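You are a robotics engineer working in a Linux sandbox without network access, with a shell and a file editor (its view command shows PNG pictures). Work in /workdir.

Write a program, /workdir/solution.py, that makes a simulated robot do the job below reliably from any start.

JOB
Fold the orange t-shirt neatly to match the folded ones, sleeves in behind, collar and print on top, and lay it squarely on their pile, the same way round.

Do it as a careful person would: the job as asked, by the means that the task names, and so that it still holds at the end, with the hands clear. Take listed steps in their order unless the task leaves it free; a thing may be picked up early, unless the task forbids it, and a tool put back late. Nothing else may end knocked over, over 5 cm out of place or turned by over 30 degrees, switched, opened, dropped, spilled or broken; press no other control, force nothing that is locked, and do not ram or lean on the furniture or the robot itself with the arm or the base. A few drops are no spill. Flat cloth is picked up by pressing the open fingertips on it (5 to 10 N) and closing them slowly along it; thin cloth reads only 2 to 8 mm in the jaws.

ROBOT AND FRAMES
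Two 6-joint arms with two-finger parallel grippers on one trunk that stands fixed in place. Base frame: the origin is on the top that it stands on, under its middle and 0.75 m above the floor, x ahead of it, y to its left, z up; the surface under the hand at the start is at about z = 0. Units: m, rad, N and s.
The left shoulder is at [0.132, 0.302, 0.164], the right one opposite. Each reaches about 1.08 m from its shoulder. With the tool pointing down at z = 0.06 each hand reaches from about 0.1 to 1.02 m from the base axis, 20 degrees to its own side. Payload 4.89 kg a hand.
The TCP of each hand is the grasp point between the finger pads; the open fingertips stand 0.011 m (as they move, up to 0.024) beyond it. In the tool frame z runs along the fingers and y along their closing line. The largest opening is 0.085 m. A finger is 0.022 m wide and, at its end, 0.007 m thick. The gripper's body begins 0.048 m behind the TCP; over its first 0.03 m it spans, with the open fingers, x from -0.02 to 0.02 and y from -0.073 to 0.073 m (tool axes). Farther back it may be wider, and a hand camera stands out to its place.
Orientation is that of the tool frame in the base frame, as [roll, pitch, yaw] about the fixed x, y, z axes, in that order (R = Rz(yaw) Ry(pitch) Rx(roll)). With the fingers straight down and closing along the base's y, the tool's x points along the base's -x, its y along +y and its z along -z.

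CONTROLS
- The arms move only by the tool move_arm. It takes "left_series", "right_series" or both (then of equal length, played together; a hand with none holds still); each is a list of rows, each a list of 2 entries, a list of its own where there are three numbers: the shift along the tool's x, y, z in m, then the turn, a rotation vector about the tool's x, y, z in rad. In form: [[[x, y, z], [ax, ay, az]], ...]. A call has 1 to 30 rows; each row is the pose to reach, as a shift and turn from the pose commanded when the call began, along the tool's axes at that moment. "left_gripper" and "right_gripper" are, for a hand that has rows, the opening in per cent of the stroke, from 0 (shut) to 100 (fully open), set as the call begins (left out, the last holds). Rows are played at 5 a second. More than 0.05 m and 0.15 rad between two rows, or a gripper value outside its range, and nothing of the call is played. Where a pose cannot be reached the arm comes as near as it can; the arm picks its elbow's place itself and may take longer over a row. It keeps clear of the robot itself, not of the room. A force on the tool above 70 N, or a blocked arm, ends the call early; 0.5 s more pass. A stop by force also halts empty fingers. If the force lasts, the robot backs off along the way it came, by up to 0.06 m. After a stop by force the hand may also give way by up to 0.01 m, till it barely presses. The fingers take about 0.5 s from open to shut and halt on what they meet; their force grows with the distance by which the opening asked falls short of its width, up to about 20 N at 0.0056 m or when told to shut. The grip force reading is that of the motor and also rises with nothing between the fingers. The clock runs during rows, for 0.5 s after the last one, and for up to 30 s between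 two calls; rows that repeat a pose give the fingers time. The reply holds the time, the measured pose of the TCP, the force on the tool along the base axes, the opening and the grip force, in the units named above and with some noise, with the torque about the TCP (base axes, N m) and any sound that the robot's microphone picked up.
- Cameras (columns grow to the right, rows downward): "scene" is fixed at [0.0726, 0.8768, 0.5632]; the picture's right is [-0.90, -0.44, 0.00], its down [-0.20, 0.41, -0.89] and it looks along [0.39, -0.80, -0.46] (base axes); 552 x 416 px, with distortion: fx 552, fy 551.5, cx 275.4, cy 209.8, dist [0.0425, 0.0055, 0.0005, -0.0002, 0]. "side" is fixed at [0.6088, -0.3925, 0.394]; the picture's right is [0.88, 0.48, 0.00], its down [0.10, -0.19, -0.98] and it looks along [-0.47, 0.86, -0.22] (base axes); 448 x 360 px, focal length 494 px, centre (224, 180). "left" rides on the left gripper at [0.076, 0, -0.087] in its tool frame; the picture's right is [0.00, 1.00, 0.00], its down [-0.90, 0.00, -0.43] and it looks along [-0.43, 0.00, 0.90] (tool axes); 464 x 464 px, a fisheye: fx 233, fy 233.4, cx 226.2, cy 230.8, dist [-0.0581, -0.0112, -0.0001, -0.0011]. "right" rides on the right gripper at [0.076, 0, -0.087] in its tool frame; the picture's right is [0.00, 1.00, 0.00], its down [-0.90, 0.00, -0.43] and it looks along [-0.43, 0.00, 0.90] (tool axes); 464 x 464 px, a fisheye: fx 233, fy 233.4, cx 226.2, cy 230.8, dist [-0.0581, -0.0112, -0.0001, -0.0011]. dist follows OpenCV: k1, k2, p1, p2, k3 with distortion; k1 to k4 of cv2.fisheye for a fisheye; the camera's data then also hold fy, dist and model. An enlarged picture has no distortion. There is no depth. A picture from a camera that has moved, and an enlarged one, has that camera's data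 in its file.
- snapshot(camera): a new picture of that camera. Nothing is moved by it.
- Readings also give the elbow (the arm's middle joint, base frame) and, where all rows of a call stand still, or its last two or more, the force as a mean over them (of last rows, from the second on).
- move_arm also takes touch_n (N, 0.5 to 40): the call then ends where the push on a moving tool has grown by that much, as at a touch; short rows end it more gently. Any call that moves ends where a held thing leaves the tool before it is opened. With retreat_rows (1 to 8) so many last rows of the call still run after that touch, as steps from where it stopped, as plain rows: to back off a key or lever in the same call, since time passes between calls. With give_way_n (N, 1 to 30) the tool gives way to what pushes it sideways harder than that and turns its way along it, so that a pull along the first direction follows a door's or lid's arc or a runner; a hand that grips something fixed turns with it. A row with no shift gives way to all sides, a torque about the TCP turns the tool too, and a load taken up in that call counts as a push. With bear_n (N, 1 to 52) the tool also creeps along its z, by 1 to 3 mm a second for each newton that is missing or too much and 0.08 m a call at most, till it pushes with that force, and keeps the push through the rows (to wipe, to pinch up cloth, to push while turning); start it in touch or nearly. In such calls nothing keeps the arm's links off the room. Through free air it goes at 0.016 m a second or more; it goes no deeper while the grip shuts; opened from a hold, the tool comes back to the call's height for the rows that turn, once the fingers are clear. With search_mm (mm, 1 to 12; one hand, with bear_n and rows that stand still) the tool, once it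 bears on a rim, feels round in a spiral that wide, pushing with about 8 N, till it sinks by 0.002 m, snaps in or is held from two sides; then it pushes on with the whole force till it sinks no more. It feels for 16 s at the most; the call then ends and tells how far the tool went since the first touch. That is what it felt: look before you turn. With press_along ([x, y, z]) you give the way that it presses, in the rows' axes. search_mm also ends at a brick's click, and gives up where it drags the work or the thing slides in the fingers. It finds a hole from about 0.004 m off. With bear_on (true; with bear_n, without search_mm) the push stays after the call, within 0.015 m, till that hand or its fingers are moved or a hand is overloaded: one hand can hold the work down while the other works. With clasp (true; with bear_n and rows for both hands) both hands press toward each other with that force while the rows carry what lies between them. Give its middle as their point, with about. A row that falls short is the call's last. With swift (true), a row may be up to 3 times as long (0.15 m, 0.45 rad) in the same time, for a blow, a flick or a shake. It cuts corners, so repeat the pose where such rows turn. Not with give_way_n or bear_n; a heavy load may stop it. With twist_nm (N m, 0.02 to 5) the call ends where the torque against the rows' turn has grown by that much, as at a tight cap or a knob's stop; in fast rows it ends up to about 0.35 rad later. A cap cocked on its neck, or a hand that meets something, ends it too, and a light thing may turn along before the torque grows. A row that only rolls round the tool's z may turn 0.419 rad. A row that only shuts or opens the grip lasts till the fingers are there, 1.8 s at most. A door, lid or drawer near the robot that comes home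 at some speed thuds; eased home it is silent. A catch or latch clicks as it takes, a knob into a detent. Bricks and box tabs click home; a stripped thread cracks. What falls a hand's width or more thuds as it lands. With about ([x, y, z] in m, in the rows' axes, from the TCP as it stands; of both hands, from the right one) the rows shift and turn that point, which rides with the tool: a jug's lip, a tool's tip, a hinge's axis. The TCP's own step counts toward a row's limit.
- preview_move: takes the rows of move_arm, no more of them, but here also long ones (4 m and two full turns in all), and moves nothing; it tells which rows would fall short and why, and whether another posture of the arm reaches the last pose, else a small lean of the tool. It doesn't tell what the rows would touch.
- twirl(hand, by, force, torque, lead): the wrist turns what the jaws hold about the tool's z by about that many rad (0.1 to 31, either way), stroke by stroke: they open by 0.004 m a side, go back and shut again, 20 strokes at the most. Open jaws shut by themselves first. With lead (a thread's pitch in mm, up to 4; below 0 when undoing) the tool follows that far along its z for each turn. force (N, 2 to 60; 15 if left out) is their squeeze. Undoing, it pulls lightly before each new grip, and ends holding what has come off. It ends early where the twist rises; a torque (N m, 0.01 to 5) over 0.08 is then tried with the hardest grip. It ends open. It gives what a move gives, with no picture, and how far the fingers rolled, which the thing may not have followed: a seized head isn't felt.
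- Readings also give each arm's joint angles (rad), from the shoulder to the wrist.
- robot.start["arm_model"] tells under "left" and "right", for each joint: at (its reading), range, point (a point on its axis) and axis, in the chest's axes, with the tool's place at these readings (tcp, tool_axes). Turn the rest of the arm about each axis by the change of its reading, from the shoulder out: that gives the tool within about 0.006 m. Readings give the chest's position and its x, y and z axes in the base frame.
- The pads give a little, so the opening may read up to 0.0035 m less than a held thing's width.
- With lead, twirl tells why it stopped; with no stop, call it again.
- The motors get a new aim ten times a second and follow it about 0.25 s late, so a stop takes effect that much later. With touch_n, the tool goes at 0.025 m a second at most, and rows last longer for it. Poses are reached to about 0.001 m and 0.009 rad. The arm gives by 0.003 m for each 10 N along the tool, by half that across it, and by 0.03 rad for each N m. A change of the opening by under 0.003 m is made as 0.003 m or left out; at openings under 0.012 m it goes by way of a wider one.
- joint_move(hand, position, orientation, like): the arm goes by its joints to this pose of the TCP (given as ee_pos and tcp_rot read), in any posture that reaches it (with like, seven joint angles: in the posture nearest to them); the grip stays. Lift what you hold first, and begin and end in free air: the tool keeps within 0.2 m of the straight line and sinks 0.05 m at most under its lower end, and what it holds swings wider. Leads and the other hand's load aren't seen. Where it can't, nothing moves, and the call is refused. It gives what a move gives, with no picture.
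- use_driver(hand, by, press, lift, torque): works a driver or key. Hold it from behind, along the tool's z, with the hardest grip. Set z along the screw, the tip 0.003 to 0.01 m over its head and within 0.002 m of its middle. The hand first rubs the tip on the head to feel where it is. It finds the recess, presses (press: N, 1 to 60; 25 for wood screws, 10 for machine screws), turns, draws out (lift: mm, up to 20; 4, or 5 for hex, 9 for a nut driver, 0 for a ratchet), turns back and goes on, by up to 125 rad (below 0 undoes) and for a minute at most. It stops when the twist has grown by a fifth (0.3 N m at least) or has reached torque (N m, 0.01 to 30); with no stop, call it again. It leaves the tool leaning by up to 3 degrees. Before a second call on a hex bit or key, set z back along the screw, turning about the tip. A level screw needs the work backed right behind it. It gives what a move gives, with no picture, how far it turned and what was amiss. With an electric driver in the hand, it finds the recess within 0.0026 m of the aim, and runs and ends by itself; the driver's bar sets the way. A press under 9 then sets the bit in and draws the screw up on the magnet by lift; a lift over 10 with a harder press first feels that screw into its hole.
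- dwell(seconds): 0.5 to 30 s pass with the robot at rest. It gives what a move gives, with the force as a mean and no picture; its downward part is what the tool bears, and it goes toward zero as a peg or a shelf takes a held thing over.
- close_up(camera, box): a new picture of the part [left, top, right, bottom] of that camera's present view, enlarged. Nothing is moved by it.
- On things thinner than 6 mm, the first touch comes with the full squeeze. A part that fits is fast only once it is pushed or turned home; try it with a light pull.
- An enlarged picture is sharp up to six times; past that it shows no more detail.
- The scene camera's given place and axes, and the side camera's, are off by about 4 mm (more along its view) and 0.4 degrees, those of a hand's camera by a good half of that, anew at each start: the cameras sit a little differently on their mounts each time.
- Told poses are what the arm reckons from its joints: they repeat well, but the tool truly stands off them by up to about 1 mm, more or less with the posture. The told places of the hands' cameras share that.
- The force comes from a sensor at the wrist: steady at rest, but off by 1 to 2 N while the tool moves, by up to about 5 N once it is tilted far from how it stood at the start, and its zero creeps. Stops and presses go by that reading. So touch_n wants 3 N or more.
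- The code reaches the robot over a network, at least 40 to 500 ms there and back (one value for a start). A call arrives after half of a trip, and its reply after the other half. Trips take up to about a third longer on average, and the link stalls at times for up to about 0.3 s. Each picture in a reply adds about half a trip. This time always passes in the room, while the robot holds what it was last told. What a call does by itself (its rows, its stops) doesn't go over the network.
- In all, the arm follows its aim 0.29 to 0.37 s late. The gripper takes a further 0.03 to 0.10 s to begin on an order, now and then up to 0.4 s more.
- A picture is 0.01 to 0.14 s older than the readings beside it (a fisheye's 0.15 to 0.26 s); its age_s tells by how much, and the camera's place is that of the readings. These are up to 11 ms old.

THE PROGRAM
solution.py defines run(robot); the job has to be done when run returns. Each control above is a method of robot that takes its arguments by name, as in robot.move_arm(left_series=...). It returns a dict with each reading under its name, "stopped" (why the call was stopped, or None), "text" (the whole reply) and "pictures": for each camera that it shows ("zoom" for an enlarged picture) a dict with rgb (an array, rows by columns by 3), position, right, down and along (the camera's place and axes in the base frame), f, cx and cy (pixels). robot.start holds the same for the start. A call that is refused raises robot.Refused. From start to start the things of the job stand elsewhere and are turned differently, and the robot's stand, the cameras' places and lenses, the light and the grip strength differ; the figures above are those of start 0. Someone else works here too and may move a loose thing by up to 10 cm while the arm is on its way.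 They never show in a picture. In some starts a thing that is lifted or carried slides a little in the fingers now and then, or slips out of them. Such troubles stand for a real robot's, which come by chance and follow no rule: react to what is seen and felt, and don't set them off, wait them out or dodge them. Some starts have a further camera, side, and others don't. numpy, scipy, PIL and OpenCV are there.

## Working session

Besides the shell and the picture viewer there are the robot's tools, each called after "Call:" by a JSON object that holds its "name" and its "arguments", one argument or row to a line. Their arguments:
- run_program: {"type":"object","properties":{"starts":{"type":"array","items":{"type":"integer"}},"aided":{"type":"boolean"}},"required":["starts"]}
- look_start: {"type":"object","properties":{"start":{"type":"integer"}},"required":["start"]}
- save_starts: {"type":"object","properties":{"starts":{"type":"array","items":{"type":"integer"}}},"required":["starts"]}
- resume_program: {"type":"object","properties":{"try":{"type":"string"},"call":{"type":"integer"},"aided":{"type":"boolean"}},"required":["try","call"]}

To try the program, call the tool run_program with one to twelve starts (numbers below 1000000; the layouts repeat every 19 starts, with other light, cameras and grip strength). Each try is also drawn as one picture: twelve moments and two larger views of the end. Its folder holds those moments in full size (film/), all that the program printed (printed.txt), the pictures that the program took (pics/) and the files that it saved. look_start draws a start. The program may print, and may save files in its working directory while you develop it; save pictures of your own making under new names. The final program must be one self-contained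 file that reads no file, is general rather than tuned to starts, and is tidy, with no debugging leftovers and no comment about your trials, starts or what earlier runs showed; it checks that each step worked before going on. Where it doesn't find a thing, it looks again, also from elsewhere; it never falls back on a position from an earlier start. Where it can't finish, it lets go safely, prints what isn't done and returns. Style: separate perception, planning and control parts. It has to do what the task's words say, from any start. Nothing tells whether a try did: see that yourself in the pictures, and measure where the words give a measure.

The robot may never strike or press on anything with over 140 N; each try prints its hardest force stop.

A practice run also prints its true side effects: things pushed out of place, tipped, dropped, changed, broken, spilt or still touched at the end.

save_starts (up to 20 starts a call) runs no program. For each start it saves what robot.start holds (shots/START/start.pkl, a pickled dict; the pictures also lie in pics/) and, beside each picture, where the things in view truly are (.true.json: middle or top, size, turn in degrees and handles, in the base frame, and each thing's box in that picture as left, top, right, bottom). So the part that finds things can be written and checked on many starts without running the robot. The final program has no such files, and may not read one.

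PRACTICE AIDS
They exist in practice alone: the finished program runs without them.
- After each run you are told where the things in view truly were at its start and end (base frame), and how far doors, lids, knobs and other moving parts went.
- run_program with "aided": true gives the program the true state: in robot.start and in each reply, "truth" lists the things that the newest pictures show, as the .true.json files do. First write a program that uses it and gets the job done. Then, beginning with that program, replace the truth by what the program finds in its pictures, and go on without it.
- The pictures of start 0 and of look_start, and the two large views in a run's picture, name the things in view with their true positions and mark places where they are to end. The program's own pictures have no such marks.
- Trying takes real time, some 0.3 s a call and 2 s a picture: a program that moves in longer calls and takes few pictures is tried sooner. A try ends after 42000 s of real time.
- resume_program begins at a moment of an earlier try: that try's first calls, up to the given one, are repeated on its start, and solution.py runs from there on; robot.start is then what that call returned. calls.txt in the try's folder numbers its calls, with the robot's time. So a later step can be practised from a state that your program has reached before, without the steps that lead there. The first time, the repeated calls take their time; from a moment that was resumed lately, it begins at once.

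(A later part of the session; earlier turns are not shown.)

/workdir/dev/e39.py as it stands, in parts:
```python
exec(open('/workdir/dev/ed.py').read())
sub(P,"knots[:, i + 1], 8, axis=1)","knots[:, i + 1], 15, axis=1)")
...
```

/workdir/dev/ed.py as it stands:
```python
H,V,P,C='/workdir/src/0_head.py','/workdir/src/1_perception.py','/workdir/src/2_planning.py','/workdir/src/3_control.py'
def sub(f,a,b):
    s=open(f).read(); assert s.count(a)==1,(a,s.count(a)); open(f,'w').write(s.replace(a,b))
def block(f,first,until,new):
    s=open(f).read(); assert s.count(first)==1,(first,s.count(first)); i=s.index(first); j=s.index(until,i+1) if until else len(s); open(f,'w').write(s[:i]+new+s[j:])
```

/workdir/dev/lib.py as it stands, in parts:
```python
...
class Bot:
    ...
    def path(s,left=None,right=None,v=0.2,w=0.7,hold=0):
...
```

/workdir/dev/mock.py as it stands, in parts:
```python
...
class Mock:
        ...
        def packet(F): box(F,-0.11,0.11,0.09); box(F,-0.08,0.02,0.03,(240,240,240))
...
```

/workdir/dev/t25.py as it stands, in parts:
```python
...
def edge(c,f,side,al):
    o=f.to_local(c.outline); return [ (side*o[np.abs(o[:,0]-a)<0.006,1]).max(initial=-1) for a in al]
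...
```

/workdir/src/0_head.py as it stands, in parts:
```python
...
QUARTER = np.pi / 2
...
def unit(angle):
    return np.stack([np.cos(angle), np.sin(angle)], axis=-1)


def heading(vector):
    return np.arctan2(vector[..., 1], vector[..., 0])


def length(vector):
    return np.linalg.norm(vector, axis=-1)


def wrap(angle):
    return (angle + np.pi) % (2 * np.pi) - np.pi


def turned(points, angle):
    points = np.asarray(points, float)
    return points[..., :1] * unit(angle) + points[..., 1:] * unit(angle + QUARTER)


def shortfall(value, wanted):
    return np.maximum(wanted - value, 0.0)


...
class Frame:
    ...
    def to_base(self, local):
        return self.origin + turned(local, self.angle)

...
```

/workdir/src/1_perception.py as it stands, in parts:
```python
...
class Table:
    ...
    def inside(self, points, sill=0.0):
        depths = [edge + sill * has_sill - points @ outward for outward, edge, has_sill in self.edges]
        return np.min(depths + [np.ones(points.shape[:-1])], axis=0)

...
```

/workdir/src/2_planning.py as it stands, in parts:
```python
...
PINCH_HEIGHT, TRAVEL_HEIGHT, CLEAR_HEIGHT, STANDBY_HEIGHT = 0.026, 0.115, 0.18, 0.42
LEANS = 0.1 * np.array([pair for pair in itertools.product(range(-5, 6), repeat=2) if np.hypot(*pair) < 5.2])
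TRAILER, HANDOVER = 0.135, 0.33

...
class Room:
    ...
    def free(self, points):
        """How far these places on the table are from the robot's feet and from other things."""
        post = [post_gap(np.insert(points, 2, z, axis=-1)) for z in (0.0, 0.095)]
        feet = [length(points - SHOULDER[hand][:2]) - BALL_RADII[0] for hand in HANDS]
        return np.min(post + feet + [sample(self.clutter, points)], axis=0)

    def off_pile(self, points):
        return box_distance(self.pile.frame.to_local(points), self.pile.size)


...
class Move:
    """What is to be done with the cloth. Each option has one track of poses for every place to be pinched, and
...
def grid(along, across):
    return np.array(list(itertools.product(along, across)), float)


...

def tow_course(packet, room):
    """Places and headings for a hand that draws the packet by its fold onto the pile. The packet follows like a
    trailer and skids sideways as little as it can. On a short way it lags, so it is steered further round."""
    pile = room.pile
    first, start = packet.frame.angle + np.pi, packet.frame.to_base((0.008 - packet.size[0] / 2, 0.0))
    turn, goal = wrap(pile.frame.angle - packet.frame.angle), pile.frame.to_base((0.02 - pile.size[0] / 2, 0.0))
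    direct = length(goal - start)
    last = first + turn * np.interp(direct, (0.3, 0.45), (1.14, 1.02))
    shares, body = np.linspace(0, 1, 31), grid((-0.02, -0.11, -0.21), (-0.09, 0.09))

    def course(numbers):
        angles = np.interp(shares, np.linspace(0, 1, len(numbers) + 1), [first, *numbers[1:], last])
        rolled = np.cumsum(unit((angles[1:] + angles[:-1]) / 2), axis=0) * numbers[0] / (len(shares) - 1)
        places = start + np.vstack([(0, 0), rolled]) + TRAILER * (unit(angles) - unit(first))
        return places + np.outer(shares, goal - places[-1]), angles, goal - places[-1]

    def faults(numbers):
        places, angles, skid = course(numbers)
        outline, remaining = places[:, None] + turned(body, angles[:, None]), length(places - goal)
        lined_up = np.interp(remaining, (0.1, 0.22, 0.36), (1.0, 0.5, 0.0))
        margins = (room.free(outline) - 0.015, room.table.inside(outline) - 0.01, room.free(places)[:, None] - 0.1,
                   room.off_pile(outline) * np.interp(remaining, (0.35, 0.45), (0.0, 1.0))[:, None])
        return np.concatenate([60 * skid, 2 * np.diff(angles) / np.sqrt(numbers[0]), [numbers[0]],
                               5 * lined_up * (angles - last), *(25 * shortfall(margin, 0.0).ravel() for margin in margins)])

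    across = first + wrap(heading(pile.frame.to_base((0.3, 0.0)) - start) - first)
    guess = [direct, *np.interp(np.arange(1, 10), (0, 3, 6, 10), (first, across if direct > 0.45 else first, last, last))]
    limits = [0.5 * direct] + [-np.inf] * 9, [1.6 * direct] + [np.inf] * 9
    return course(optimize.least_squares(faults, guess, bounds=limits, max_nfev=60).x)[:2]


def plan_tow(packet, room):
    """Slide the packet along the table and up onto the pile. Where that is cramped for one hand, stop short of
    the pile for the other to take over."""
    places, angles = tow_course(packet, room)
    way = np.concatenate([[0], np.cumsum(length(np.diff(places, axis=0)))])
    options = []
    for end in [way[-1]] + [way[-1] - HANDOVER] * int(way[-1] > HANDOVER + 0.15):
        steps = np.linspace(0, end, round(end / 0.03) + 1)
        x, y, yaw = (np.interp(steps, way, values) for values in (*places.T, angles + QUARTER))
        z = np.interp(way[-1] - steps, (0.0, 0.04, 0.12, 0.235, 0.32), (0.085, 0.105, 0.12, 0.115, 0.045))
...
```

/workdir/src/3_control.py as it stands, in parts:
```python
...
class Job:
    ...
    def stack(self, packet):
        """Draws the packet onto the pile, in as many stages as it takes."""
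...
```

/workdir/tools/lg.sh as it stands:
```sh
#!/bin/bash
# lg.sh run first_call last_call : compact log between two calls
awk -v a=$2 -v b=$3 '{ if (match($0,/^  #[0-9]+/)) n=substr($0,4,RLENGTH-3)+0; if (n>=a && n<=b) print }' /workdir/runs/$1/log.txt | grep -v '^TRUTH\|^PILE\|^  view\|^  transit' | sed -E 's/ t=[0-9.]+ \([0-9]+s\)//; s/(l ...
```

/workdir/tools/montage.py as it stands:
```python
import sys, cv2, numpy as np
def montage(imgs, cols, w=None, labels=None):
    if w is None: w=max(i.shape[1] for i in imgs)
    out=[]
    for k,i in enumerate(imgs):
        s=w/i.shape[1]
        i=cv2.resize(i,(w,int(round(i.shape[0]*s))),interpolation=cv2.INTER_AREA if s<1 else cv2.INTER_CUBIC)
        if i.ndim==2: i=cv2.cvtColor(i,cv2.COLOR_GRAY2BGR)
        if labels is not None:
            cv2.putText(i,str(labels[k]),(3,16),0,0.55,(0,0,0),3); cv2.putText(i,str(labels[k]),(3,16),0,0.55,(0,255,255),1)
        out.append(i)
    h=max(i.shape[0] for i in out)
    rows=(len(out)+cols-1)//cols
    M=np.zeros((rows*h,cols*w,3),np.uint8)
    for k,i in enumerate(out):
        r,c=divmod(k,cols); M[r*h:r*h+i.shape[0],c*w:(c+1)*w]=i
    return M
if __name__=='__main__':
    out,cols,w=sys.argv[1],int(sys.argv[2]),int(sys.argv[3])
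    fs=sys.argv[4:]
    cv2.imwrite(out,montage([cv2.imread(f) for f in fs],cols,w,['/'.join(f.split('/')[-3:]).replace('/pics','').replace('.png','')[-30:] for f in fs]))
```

```bash
cd /workdir; for r in 012 013 014; do echo == $r; cat runs/${r}_start38/log.txt | cut -c1-170 | tail -n 14; done; grep -n '^def \|^run' runs/013_start38/solution.py | tail -n 8; tail -n 32 runs/013_start38/solution.py | cut -c1-200; python - <<'E'
import sys,cv2,glob
sys.path.insert(0,'/workdir/tools')
from montage import montage
ims=[cv2.imread('/workdir/runs/%s_start38/o_pile.png'%r) for r in ('011','012','013','014')]
cv2.imwrite('/workdir/viz/a.png',montage([cv2.resize(i,(300,300)) for i in ims],4,300))
E
```

```text
== 012
Mon Dec 28 07:57:38 2026
[0.813, 0.178, 0.0, 1.403, 1.578, 1.564, -0.721]
#1 t=135.4 (94s) r [0.0202, -0.1893, 0.3] o=0.0028 F=[0.3, 0.0, -0.2] 
[1.129, -0.763, 0.0, 2.152, 1.388, 1.569, 3.06]
#5 t=139.0 (45s) l [0.4016, 0.0997, 0.2505] o=0.0344 F=[-0.6, -0.5, 1.0] 
#7 t=141.2 (38s) r [0.1165, -0.2255, 0.226] o=0.0028 F=[0.3, 0.6, 0.7] 
#9 t=143.3 (52s) r [0.1981, -0.2562, 0.0777] o=0.0024 F=[1.2, 1.0, 2.5] 
  TRUTH c [0.109, -0.213, 0.065] own [[0.19, -0.198, 0.058], [0.18, -0.27, 0.064], [0.078, -0.261, 0.044], [0.118, -0.163, 0.047]] neck [0.183, -0.264, 0.05] open 0.2 top
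#12 t=144.6 (22s) r [0.1979, -0.2563, 0.0775] o=0.0344 F=[1.4, 1.1, 1.6] 
#13 t=149.0 (35s) r [0.2696, -0.17, 0.3302] o=0.0344 F=[0.0, -0.4, 0.0] 
#14 t=150.3 (3s) r [0.2696, -0.1701, 0.3301] o=0.0848 F=[0.2, -0.4, 0.4] 
  TRUTH c [0.108, -0.212, 0.065] own [[0.19, -0.197, 0.059], [0.183, -0.268, 0.072], [0.077, -0.261, 0.044], [0.118, -0.163, 0.047]] neck [0.184, -0.262, 0.054] open 0.21
== 013
#2 t=122.0 (8s) r [0.365, 0.0835, 0.0498] o=0.0592 F=[-0.1, -0.3, 0.6] 
#3 t=124.1 (39s) r [0.3651, 0.0845, 0.0259] o=0.0596 F=[-0.3, -0.8, 3.9] stopped in row 4 (right hand): the force on the tool changed by as much as was asked; the command
#6 t=125.8 (40s) r [0.3647, 0.0843, 0.0291] o=0.0068 F=[-2.0, 0.3, 11.4] 
#9 t=127.1 (26s) r [0.364, 0.0834, 0.0964] o=0.0060 F=[0.2, -0.2, 0.0] 
#12 t=129.7 (47s) r [0.2832, 0.0847, 0.3158] o=0.0060 F=[0.0, -0.4, -0.4] 
  TRUTH c [0.285, 0.089, 0.197] own [[0.32, 0.086, 0.06], [0.278, 0.11, 0.123], [0.317, 0.158, 0.247], [0.311, 0.011, 0.079]] neck [0.252, 0.113, 0.112] open 0.12 top 0.3
#16 t=135.9 (107s) l [0.3996, 0.1011, 0.2509] o=0.0344 F=[0.1, -0.6, 1.5] r [0.278, -0.2865, 0.2868] o=0.0040 F=[0.0, 0.0, -0.1] 
#17 t=138.1 (48s) r [0.1376, -0.2344, 0.1766] o=0.0040 F=[0.3, -0.4, 0.1] 
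#19 t=140.1 (51s) r [0.0257, -0.1928, 0.0808] o=0.0040 F=[0.9, -0.6, 0.1] 
  TRUTH c [0.12, -0.227, 0.057] own [[0.235, -0.265, 0.043], [0.179, -0.262, 0.062], [0.049, -0.291, 0.043], [0.248, -0.169, 0.007]] neck [0.195, -0.275, 0.057] open 0.26
#22 t=141.5 (26s) r [0.0258, -0.1929, 0.0808] o=0.0428 F=[0.2, -0.4, 0.1] 
#23 t=144.8 (25s) r [0.2694, -0.1695, 0.3263] o=0.0428 F=[0.0, -0.3, 0.5] 
#24 t=146.1 (3s) r [0.2691, -0.1695, 0.3263] o=0.0848 F=[-0.2, -0.4, 0.4] 
  TRUTH c [0.121, -0.228, 0.056] own [[0.236, -0.265, 0.043], [0.181, -0.263, 0.06], [0.049, -0.291, 0.043], [0.248, -0.169, 0.007]] neck [0.196, -0.276, 0.055] open 0.26
== 014
#4 t=126.0 (42s) r [0.4051, -0.0497, 0.0726] o=0.0040 F=[-0.5, -0.2, 0.1] 
#6 t=128.2 (55s) r [0.6071, -0.1918, 0.0722] o=0.0040 F=[-0.5, -0.2, -0.3] 
#8 t=133.8 (152s) r [0.2223, -0.2412, 0.1138] o=0.0036 F=[0.1, -0.5, -0.1] 
  TRUTH c [0.268, -0.274, 0.04] own [[0.348, -0.297, 0.014], [0.325, -0.336, 0.01], [0.194, -0.322, 0.05], [0.318, -0.261, 0.022]] neck [0.34, -0.35, 0.002] open 0.21 top
[0.246, -0.674, 0.0, 2.611, 1.937, 1.571, 2.178]
#10 t=137.4 (97s) l [0.4006, 0.0995, 0.2501] o=0.0344 F=[-0.2, -0.7, 1.6] 
#12 t=138.5 (33s) r [0.1667, -0.2276, 0.1163] o=0.0036 F=[0.6, -0.6, 0.0] 
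#14 t=140.3 (38s) r [0.0276, -0.193, 0.082] o=0.0036 F=[1.0, -0.5, 0.2] 
  TRUTH c [0.107, -0.214, 0.056] own [[0.196, -0.211, 0.059], [0.198, -0.242, 0.051], [0.055, -0.288, 0.046], [0.153, -0.186, 0.058]] neck [0.203, -0.267, 0.051] open 0.2
#17 t=141.7 (23s) r [0.0278, -0.1931, 0.0819] o=0.0428 F=[0.3, -0.3, 0.7] 
#18 t=143.0 (18s) r [0.0208, -0.1824, 0.174] o=0.0428 F=[0.2, -0.4, 0.6]  right hand out of reach, approached as far as the arm can: row 3 (row 3: joint 6 at its end (1 i
#19 t=144.6 (3s) r [0.2004, -0.2007, 0.3305] o=0.0428 F=[0.1, -0.1, -0.2] 
#20 t=145.7 (2s) r [0.2004, -0.2008, 0.3306] o=0.0848 F=[0.0, -0.2, 0.1] 
  TRUTH c [0.107, -0.214, 0.055] own [[0.196, -0.211, 0.059], [0.198, -0.242, 0.052], [0.055, -0.287, 0.045], [0.154, -0.185, 0.058]] neck [0.203, -0.267, 0.051] open 0.2
5:def plan():
11:def run(robot):
import sys
sys.path.insert(0,'/workdir/dev')
from lib import *
from arm import clear
def plan():
    pc,pa=np.array([0.114,-0.225]),-20.5; u=u2(pa); f=pc-0.112*u+0.018*u
    def Rt(t): return Rz(pa)@Ry(-t)@Rz(-pa)@down(pa+90)
    W=[((*(f+u*d),z),Rt(t)) for d,z,t in ((0.27,0.29,0),(0.25,0.265,0),(0.18,0.225,0),(0.12,0.18,0),(0.06,0.13,5),(0.02,0.10,15),(0,0.085,20))]
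    return W,u
@logged
def run(robot):
    b=Bot(robot); W,u=plan()
    g=np.array([0.373-0.008,0.084]); Rg=down(-92)
    b.go(right=[((*g,0.15),Rg)],left=[((0.62,0.3,0.2),down(40,-40))],v=0.24,w=0.74,grip={'right':70})
    b.go(right=[(*g,0.05)],v=0.24); b.go(right=[(*g,0.015)],v=0.05,touch_n=6); b.snap('right'); b.snap('side')
    b.play({'right':[(b.p['right'],Rg)]},{'right':0},bear_n=6); b.snap('right'); b.snap('side')
    b.go(right=[(g[0],g[1],0.10)],v=0.2); b.snap('side'); b.snap('left')
    b.go(right=[(g[0]-0.04,g[1],0.18),(g[0]-0.08,g[1],0.32)],v=0.2,hold=2); b.snap('side'); b.snap('left'); b.snap('scene'); tr(b)
    b.go(right=[((0.38,-0.1,0.32),down(-10)),W[0]],left=[((0.55,0.2,0.25),down(50,-40)),((0.4,0.1,0.25),down(60,-45))],v=0.2,w=0.7)
    b.go(right=W[1:4],v=0.15); b.snap('left'); b.go(right=W[4:],v=0.15); b.snap('left'); b.snap('right'); tr(b)
    b.grip(n=1,right=50)
    b.go(right=[b.p['right']+[*(-0.02*u),0.04],((0.02,-0.17,0.25),down(70)),((0.27,-0.17,0.33),down(0))],v=0.24)
    b.grip(n=1,right=100); p=b.snap('right'); PB=(-0.05,0.32,-0.4,-0.03,0.001); savefig('pile',p,PB,0.06); b.snap('left'); tr(b)
if __name__=='__main__':
    for w in plan()[0]: print(np.round(w[0],3),clear({'right':w}),w[1][:,2])
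```

View /workdir/viz/a.png

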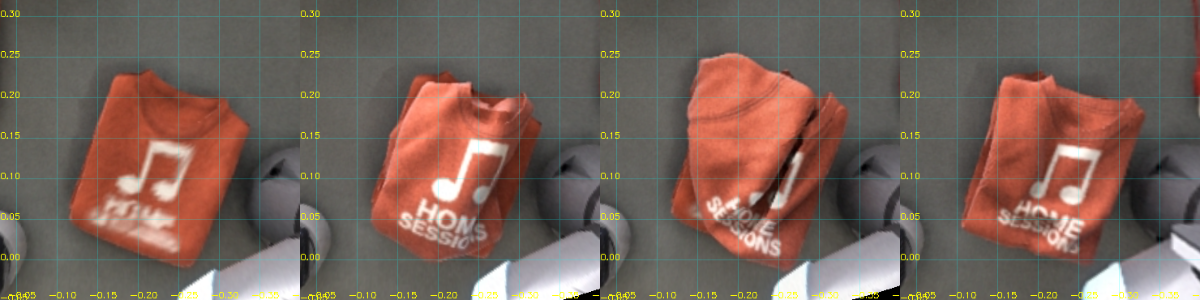

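```bash
cd /workdir; ls runs/014_start38/pics runs/014_start38/film runs/020_start85/film; python - <<'E'
import sys,cv2,glob
sys.path.insert(0,'/workdir/tools')
from montage import montage
fs=sorted(glob.glob('/workdir/runs/014_start38/pics/*.png')); print(fs)
ims=[cv2.resize(cv2.imread(f),(400,400)) for f in fs[-9:]]
cv2.imwrite('/workdir/viz/a.png',montage(ims,3,400))
E
```

```text
runs/014_start38/film:
00_118s.png
01_118s.png
02_124s.png
03_124s.png
04_124s.png
05_134s.png
06_134s.png
07_142s.png
08_142s.png
09_142s.png
10_146s.png
11_146s.png

runs/014_start38/pics:
111_side.json
111_side.png
117_side.json
117_side.png
119_side.json
119_side.png
122_right.json
122_right.png
124_left.json
124_left.png
126_left.json
126_left.png
128_left.json
128_left.png
129_right.json
129_right.png
135_right.json
135_right.png
136_left.json
136_left.png

runs/020_start85/film:
00_0s.png
01_13s.png
02_57s.png
03_69s.png
04_88s.png
05_100s.png
06_116s.png
07_132s.png
08_149s.png
09_166s.png
10_199s.png
11_213s.png
['/workdir/runs/014_start38/pics/111_side.png', '/workdir/runs/014_start38/pics/117_side.png', '/workdir/runs/014_start38/pics/119_side.png', '/workdir/runs/014_start38/pics/122_right.png', '/workdir/runs/014_start38/pics/124_left.png', '/workdir/runs/014_start38/pics/126_left.png', '/workdir/runs/014_start38/pics/128_left.png', '/workdir/runs/014_start38/pics/129_right.png', '/workdir/runs/014_start38/pics/135_right.png', '/workdir/runs/014_start38/pics/136_left.png']
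```

View /workdir/viz/a.png

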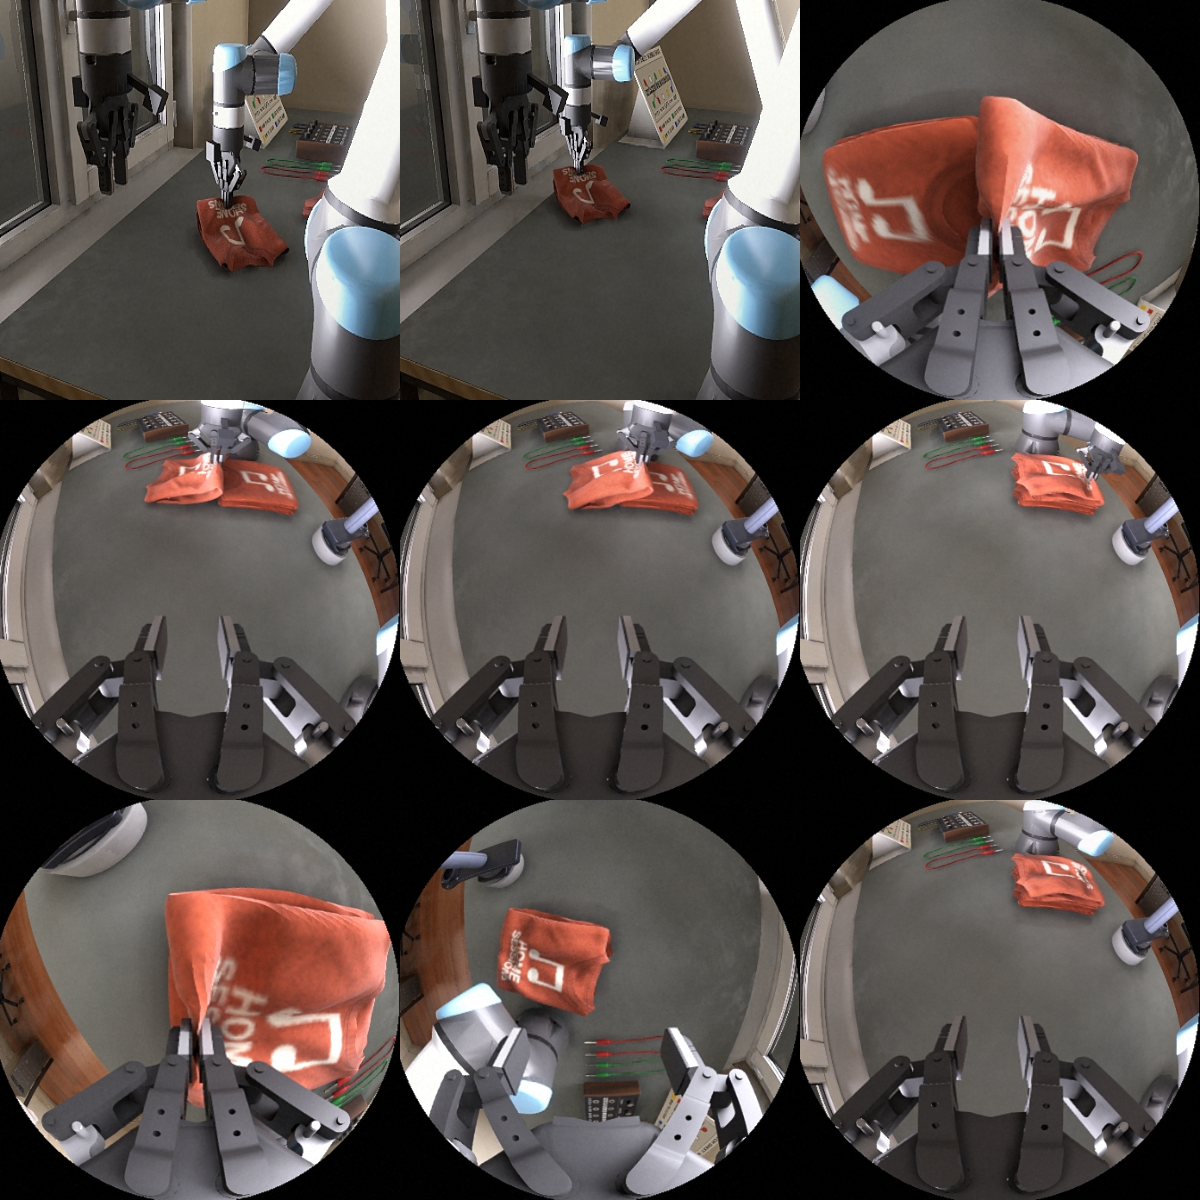

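```bash
cd /workdir; export OMP_NUM_THREADS=1 OPENBLAS_NUM_THREADS=1; cat > dev/t46.py <<'E'
import glob,re,numpy as np
for p in sorted(glob.glob('/workdir/runs/0[12][0-9]_start*/log.txt')):
    L=open(p).read()
    if 'STEP plan_tow' not in L: continue
    seg=L.split('STEP plan_tow')[-1]; o=re.findall(r'[lr] \[(\S+), (\S+), (\S+)\] o=(0\.00\d+)',seg)
    piles=[np.array(eval(m)) for m in re.findall(r"PILE \{'centre': (\[.*?\])",L)]; top=[q for q in piles if q[2]>0.025]; bot=[q for q in piles if q[2]<0.025]
    if not top: continue
    print(p.split('/')[-2],'drag %.3f %.3f'%(np.linalg.norm((top[-1]-top[0])[:2]),np.linalg.norm((bot[-1]-bot[0])[:2])),[x[3] for x in o])
E
python dev/t46.py | sort -k3 -r | head -70; grep -n 'z = np.interp' runs/01[5-9]_start*/solution.py runs/020_start85/solution.py | awk -F: '{print substr($1,6,3), $3}' | uniq
```

```text
020_start85 drag 0.064 0.025 ['0.0041', '0.0035', '0.0035', '0.0035']
024_start293 drag 0.033 0.002 ['0.0036', '0.0036', '0.0036']
020_start121 drag 0.027 0.008 ['0.0039', '0.0036', '0.0036']
022_start156 drag 0.021 0.014 ['0.0041', '0.0041']
018_start60 drag 0.015 0.001 ['0.0084', '0.0071', '0.0048']
020_start88 drag 0.012 0.002 ['0.0036', '0.0036', '0.0036', '0.0036']
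018_start58 drag 0.010 0.001 ['0.0081', '0.0068', '0.0068']
022_start179 drag 0.009 0.001 ['0.0049', '0.0043']
022_start152 drag 0.009 0.001 ['0.0049', '0.0043', '0.0043']
024_start290 drag 0.009 0.001 ['0.0040', '0.0036', '0.0036']
023_start283 drag 0.007 0.000 ['0.0048', '0.0039', '0.0039']
023_start259 drag 0.002 0.001 ['0.0070', '0.0059', '0.0059']
024_start297 drag 0.002 0.000 ['0.0048', '0.0044', '0.0044']
018_start74 drag 0.002 0.000 ['0.0042', '0.0034', '0.0034', '0.0034']
022_start153 drag 0.001 0.000 ['0.0052', '0.0043', '0.0043']
024_start300 drag 0.001 0.000 ['0.0052', '0.0040', '0.0040']
022_start181 drag 0.001 0.000 ['0.0049', '0.0046', '0.0046']
024_start285 drag 0.001 0.000 ['0.0040', '0.0036', '0.0036']
024_start294 drag 0.001 0.000 ['0.0040', '0.0035', '0.0035']
023_start261 drag 0.001 0.000 ['0.0039', '0.0036', '0.0036']
020_start91 drag 0.000 0.000 []
020_start127 drag 0.000 0.000 []
018_start72 drag 0.000 0.000 []
024_start287 drag 0.000 0.000 ['0.0073', '0.0064', '0.0064']
018_start65 drag 0.000 0.000 ['0.0068', '0.0061', '0.0061']
018_start64 drag 0.000 0.000 ['0.0068', '0.0051']
023_start268 drag 0.000 0.000 ['0.0067', '0.0043', '0.0043']
022_start197 drag 0.000 0.000 ['0.0064', '0.0061']
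022_start174 drag 0.000 0.000 ['0.0064', '0.0060']
024_start299 drag 0.000 0.000 ['0.0061', '0.0048', '0.0044', '0.0000']
018_start63 drag 0.000 0.000 ['0.0061', '0.0045', '0.0045']
023_start274 drag 0.000 0.000 ['0.0057', '0.0057']
023_start254 drag 0.000 0.000 ['0.0053', '0.0047']
024_start288 drag 0.000 0.000 ['0.0052', '0.0044']
023_start284 drag 0.000 0.000 ['0.0051', '0.0045', '0.0045']
018_start57 drag 0.000 0.000 ['0.0048', '0.0041', '0.0041']
023_start270 drag 0.000 0.000 ['0.0046', '0.0042']
020_start112 drag 0.000 0.000 ['0.0045', '0.0035', '0.0035']
024_start298 drag 0.000 0.000 ['0.0044', '0.0044', '0.0044']
023_start247 drag 0.000 0.000 ['0.0044', '0.0044', '0.0044']
022_start226 drag 0.000 0.000 ['0.0044', '0.0044', '0.0044']
020_start84 drag 0.000 0.000 ['0.0044', '0.0040', '0.0040']
024_start289 drag 0.000 0.000 ['0.0043', '0.0040']
020_start118 drag 0.000 0.000 ['0.0043', '0.0035', '0.0035', '0.0035']
020_start120 drag 0.000 0.000 ['0.0041', '0.0037', '0.0037']
020_start95 drag 0.000 0.000 ['0.0041', '0.0037', '0.0037', '0.0037']
020_start105 drag 0.000 0.000 ['0.0040', '0.0036', '0.0036']
023_start250 drag 0.000 0.000 ['0.0039', '0.0039']
018     z = np.interp(way[-1] - steps, (0.0, 0.04, 0.12, 0.24, 0.33), (0.085, 0.105, 0.12, 0.115, 0.075))
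019     z = np.interp(way[-1] - steps, (0.0, 0.04, 0.12, 0.24, 0.33), (0.085, 0.105, 0.12, 0.115, 0.075))
020     z = np.interp(way[-1] - steps, (0.0, 0.04, 0.12, 0.24, 0.33), (0.085, 0.105, 0.12, 0.115, 0.075))
```

```bash
cd /workdir; export OMP_NUM_THREADS=1 OPENBLAS_NUM_THREADS=1; python dev/t42.py 024_start293 024_start300 024_start297 024_start290 024_start294 023_start254; bash tools/lg.sh 024_start293 70 100 170
```

```text
 #71 n=19 g=58.8 l [0.58,0.3,0.419] o=0.0504 F=[-0.1,0.1,0.0] r [-0.252,-0.044,0.376] o=0.0508 F=[-0.9,-0.4,1.0] 
FOUND v09 #72 c=[-0.208,-0.098] area=0.037 span=0.253 unseen=0.00 white=1417
PACKET ([-0.209,-0.097],-43.2,[0.21,0.176])
STEP plan_tow after #72 t=190
CARRY cost 3.6 gap 0.027 cpu 0.3 l [0.38,-0.02] yaw -44 lean [0.0,0.0]
 #73 n=13 g=58.8 l [0.379,-0.021,0.115] o=0.0504 F=[0.2,-0.1,-0.4] r [-0.235,-0.163,0.421] o=0.0508 F=[-0.8,-0.2,0.1] 
 #75 n=3 g=58.8 l [0.38,-0.021,0.024] o=0.0512 F=[-0.3,1.0,8.0] 
 #76 n=1 g=0.0 l [0.381,-0.021,0.028] o=0.0036 F=[1.0,1.2,10.3] 
 #77 n=22 l [-0.117,-0.308,0.044] o=0.0036 F=[0.7,-0.6,-0.4] 
 #78 n=1 g=58.8 l [-0.117,-0.308,0.044] o=0.0499 F=[0.5,-0.4,-0.5] 
 #79 n=3 l [-0.132,-0.294,0.145] o=0.0504 F=[-0.3,-0.1,-0.7] 
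 #80 n=17 g=58.8 l [0.146,-0.044,0.419] o=0.0504 F=[0.1,-0.3,-0.6] r [-0.082,-0.192,0.355] o=0.0508 F=[-0.6,-0.9,1.3] 
 #82 n=13 g=58.8 l [0.146,-0.044,0.419] o=0.0504 F=[-0.1,-0.1,-0.7] r [-0.226,-0.234,0.448] o=0.0508 F=[-0.5,-0.6,0.1] 
 #84 n=6 g=58.8 l [0.146,-0.044,0.419] o=0.0504 F=[0.4,0.3,-0.2] r [-0.118,-0.339,0.508] o=0.0508 F=[0.6,-0.5,0.0] 
FOUND v10 #85 c=[-0.034,-0.27] area=0.040 span=0.263 unseen=0.06 white=1338
PACKET ([-0.036,-0.27],24.5,[0.204,0.199])
STEP plan_tow after #85 t=221
CARRY cost 3.1 gap 0.017 cpu 0.2 r [-0.124,-0.302] yaw 115 lean [-0.12,0.27]
 #86 n=17 g=58.8 l [0.146,-0.044,0.419] o=0.0499 F=[0.2,0.1,-0.4] r [-0.126,-0.306,0.118] o=0.0508 F=[-0.2,-0.8,1.5] 
 #88 n=3 g=58.8 r [-0.124,-0.305,0.028] o=0.0508 F=[0.8,-1.0,3.7] 
 #89 n=1 bear_n=6.0 r [-0.124,-0.305,0.027] o=0.0508 F=[0.9,-2.3,6.8] 
 #90 n=1 g=0.0 r [-0.124,-0.304,0.03] o=0.0036 F=[2.0,-0.8,7.9] 
 #91 n=30 r [-0.219,-0.109,0.111] o=0.0036 F=[-0.2,-1.1,0.0] 
 #92 n=3 r [-0.271,-0.041,0.082] o=0.0036 F=[0.0,-1.4,1.0] 
 #93 n=1 g=58.8 r [-0.271,-0.041,0.082] o=0.0499 F=[-1.0,-0.2,0.8] 
 #94 n=3 r [-0.286,-0.026,0.182] o=0.0499 F=[-0.6,-0.8,-0.4] 
 #95 n=7 g=58.8 l [0.146,-0.044,0.419] o=0.0499 F=[0.3,0.1,-0.2] r [-0.155,-0.07,0.318] o=0.0499 F=[-1.1,-0.7,0.0] 
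FOUND v11 #96 c=[-0.22,-0.086] area=0.043 span=0.277 unseen=0.00 white=1672
PACKET ([-0.22,-0.086],-44.6,[0.231,0.192])
```

View /workdir/viz/a.png

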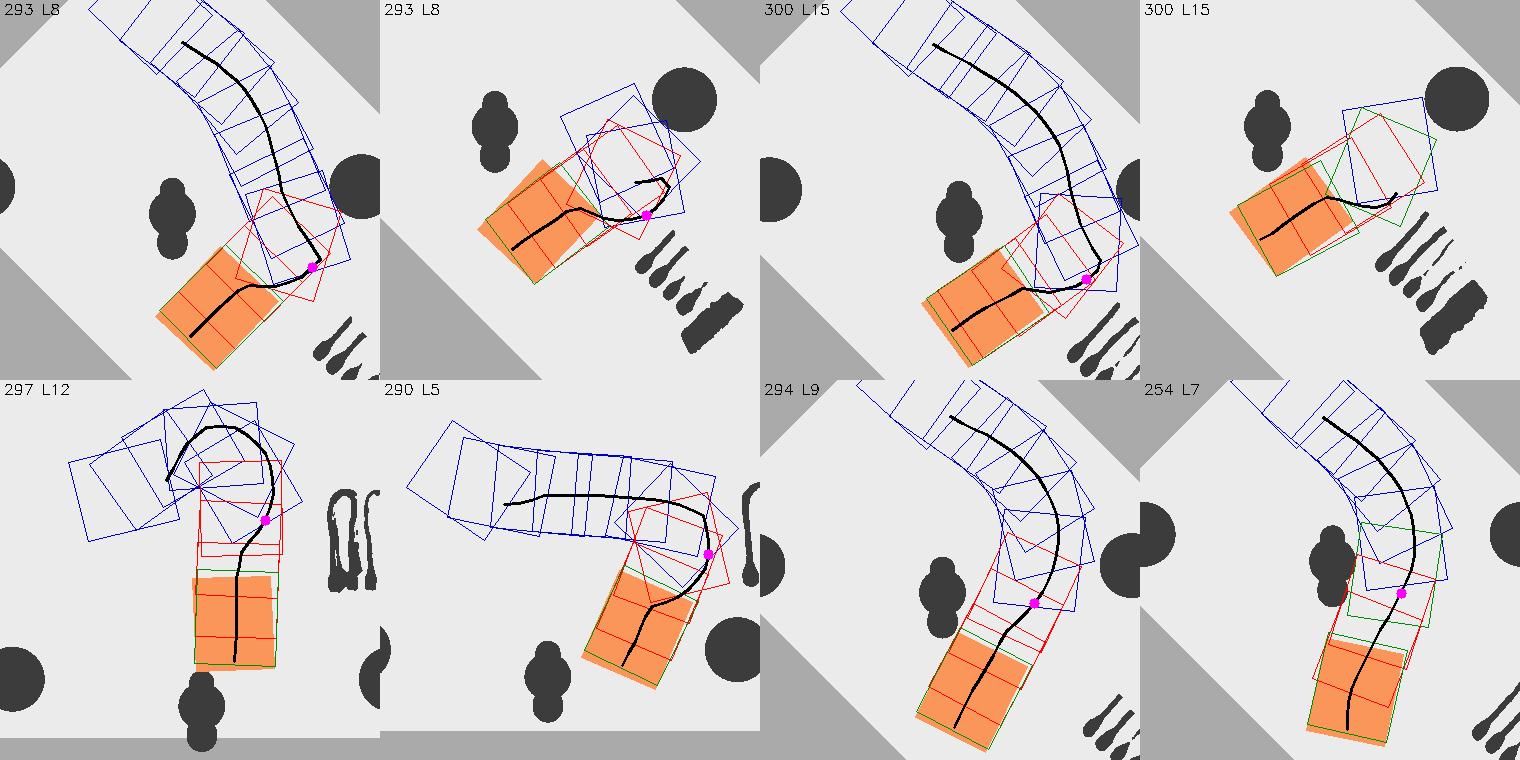

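```bash
cd /workdir; export OMP_NUM_THREADS=1 OPENBLAS_NUM_THREADS=1; rm -rf src_024; cp -r src src_024; cat > dev/e47.py <<'E'
exec(open('/workdir/dev/ed.py').read())
sub(P,"TRAILER, HANDOVER = 0.135, 0.33","TRAILER, HANDOVER, TOW_HEIGHT, CROSSING_HEIGHT = 0.155, 0.33, 0.045, 0.14")
block(P,"def tow_course(",None,'''def tow_course(packet, room):
    """Places and headings for a hand that draws the packet by its fold onto the pile. The packet follows like a
    trailer. The course is given by its length and by how far the hand steers off the packet's heading."""
    pile = room.pile
    first, start = packet.frame.angle + np.pi, packet.frame.to_base((0.008 - packet.size[0] / 2, 0.0))
    last, goal = first + wrap(pile.frame.angle - packet.frame.angle), pile.frame.to_base((0.02 - pile.size[0] / 2, 0.0))
    shares, body = np.linspace(0, 1, 41), grid((0.0, -0.1, -0.2), (-0.09, 0.09))

    def course(numbers):
        step = numbers[0] / (len(shares) - 1)
        steering = np.interp(shares[1:], np.linspace(0, 1, len(numbers) - 1), numbers[1:]) * np.minimum(numbers[0] * shares[1:] / 0.04, 1)
        angles = first + np.cumsum([0, *np.sin(steering)]) * step / TRAILER
        return np.cumsum([start, *step * unit((angles[1:] + angles[:-1]) / 2 + steering)], axis=0), angles, steering

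    def faults(numbers):
        places, angles, steering = course(numbers)
        outline, remaining = places[:, None] + turned(body, angles[:, None]), numbers[0] * (1 - shares)
        lined_up = np.interp(remaining, (0.0, 0.1, 0.22, 0.36), (1.0, 0.6, 0.3, 0.0))
        margins = (room.free(outline) - 0.015, room.table.inside(outline) - 0.01, room.free(places)[:, None] - 0.1,
                   (room.off_pile(outline) - 0.02) * np.interp(remaining, (0.28, 0.4), (0.0, 1.0))[:, None])
        return np.concatenate([200 * (places[-1] - goal), [12 * (angles[-1] - last), numbers[0]],
                               np.sqrt(numbers[0]) * np.concatenate([0.2 * steering, 3 * lined_up * (angles - last)]),
                               0.6 * np.diff(steering), *(20 * shortfall(margin, 0.0).ravel() for margin in margins)])

    direct = length(goal - start)
    limits = [direct] + [-1.35] * 12, [direct + 0.6] + [1.35] * 12
    guesses = [[direct + detour, *(np.linspace(swerve, -swerve, 12) + np.clip((last - first) * TRAILER / (direct + detour), -0.6, 0.6))]
               for detour, swerve in ((0.05, 0.0), (0.25, 0.6), (0.25, -0.6))]
    best = min((optimize.least_squares(faults, guess, bounds=limits, max_nfev=50) for guess in guesses), key=lambda fit: fit.cost)
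    places, angles, _ = course(best.x)
    return places + np.outer(shares, goal - places[-1]), angles


def plan_tow(packet, room):
    """Slide the packet along the table, and lift its front well over the pile's edge. Where that is cramped for
    one hand, stop short of the pile for the other to take over."""
    places, angles = tow_course(packet, room)
    way = np.concatenate([[0], np.cumsum(length(np.diff(places, axis=0)))])
    front = places[:, None] + turned(grid((0.0, -0.07), (-0.09, 0.0, 0.09)), angles[:, None])
    nearness = np.minimum.accumulate(room.off_pile(front).min(-1))
    heights = np.minimum(np.interp(nearness, (0.015, 0.09), (CROSSING_HEIGHT, TOW_HEIGHT)),
                         np.interp(way[-1] - way, (0.0, 0.04, 0.15), (0.085, 0.105, CROSSING_HEIGHT)))
    options = []
    for end in [way[-1]] + [way[-1] - HANDOVER] * int(way[-1] > HANDOVER + 0.15):
        steps = np.linspace(0, end, round(end / 0.025) + 1)
        x, y, z, yaw = (np.interp(steps, way, values) for values in (*places.T, heights, angles + QUARTER))
        z = np.minimum(z, PINCH_HEIGHT + 1.5 * steps) if end == way[-1] else np.minimum(TOW_HEIGHT, PINCH_HEIGHT + steps)
        options.append([np.stack([x, y, z, yaw, 0 * z, 0 * z], axis=-1)])
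    return Move(options, 0.05, 0.05, reluctance=3.5)
''')
E
python dev/e47.py; time python dev/t42.py 024_start293 024_start300 024_start297 024_start290 024_start294 023_start254 023_start250 024_start298 
```

```text
real	0m8.400s
user	0m8.329s
sys	0m0.068s
```

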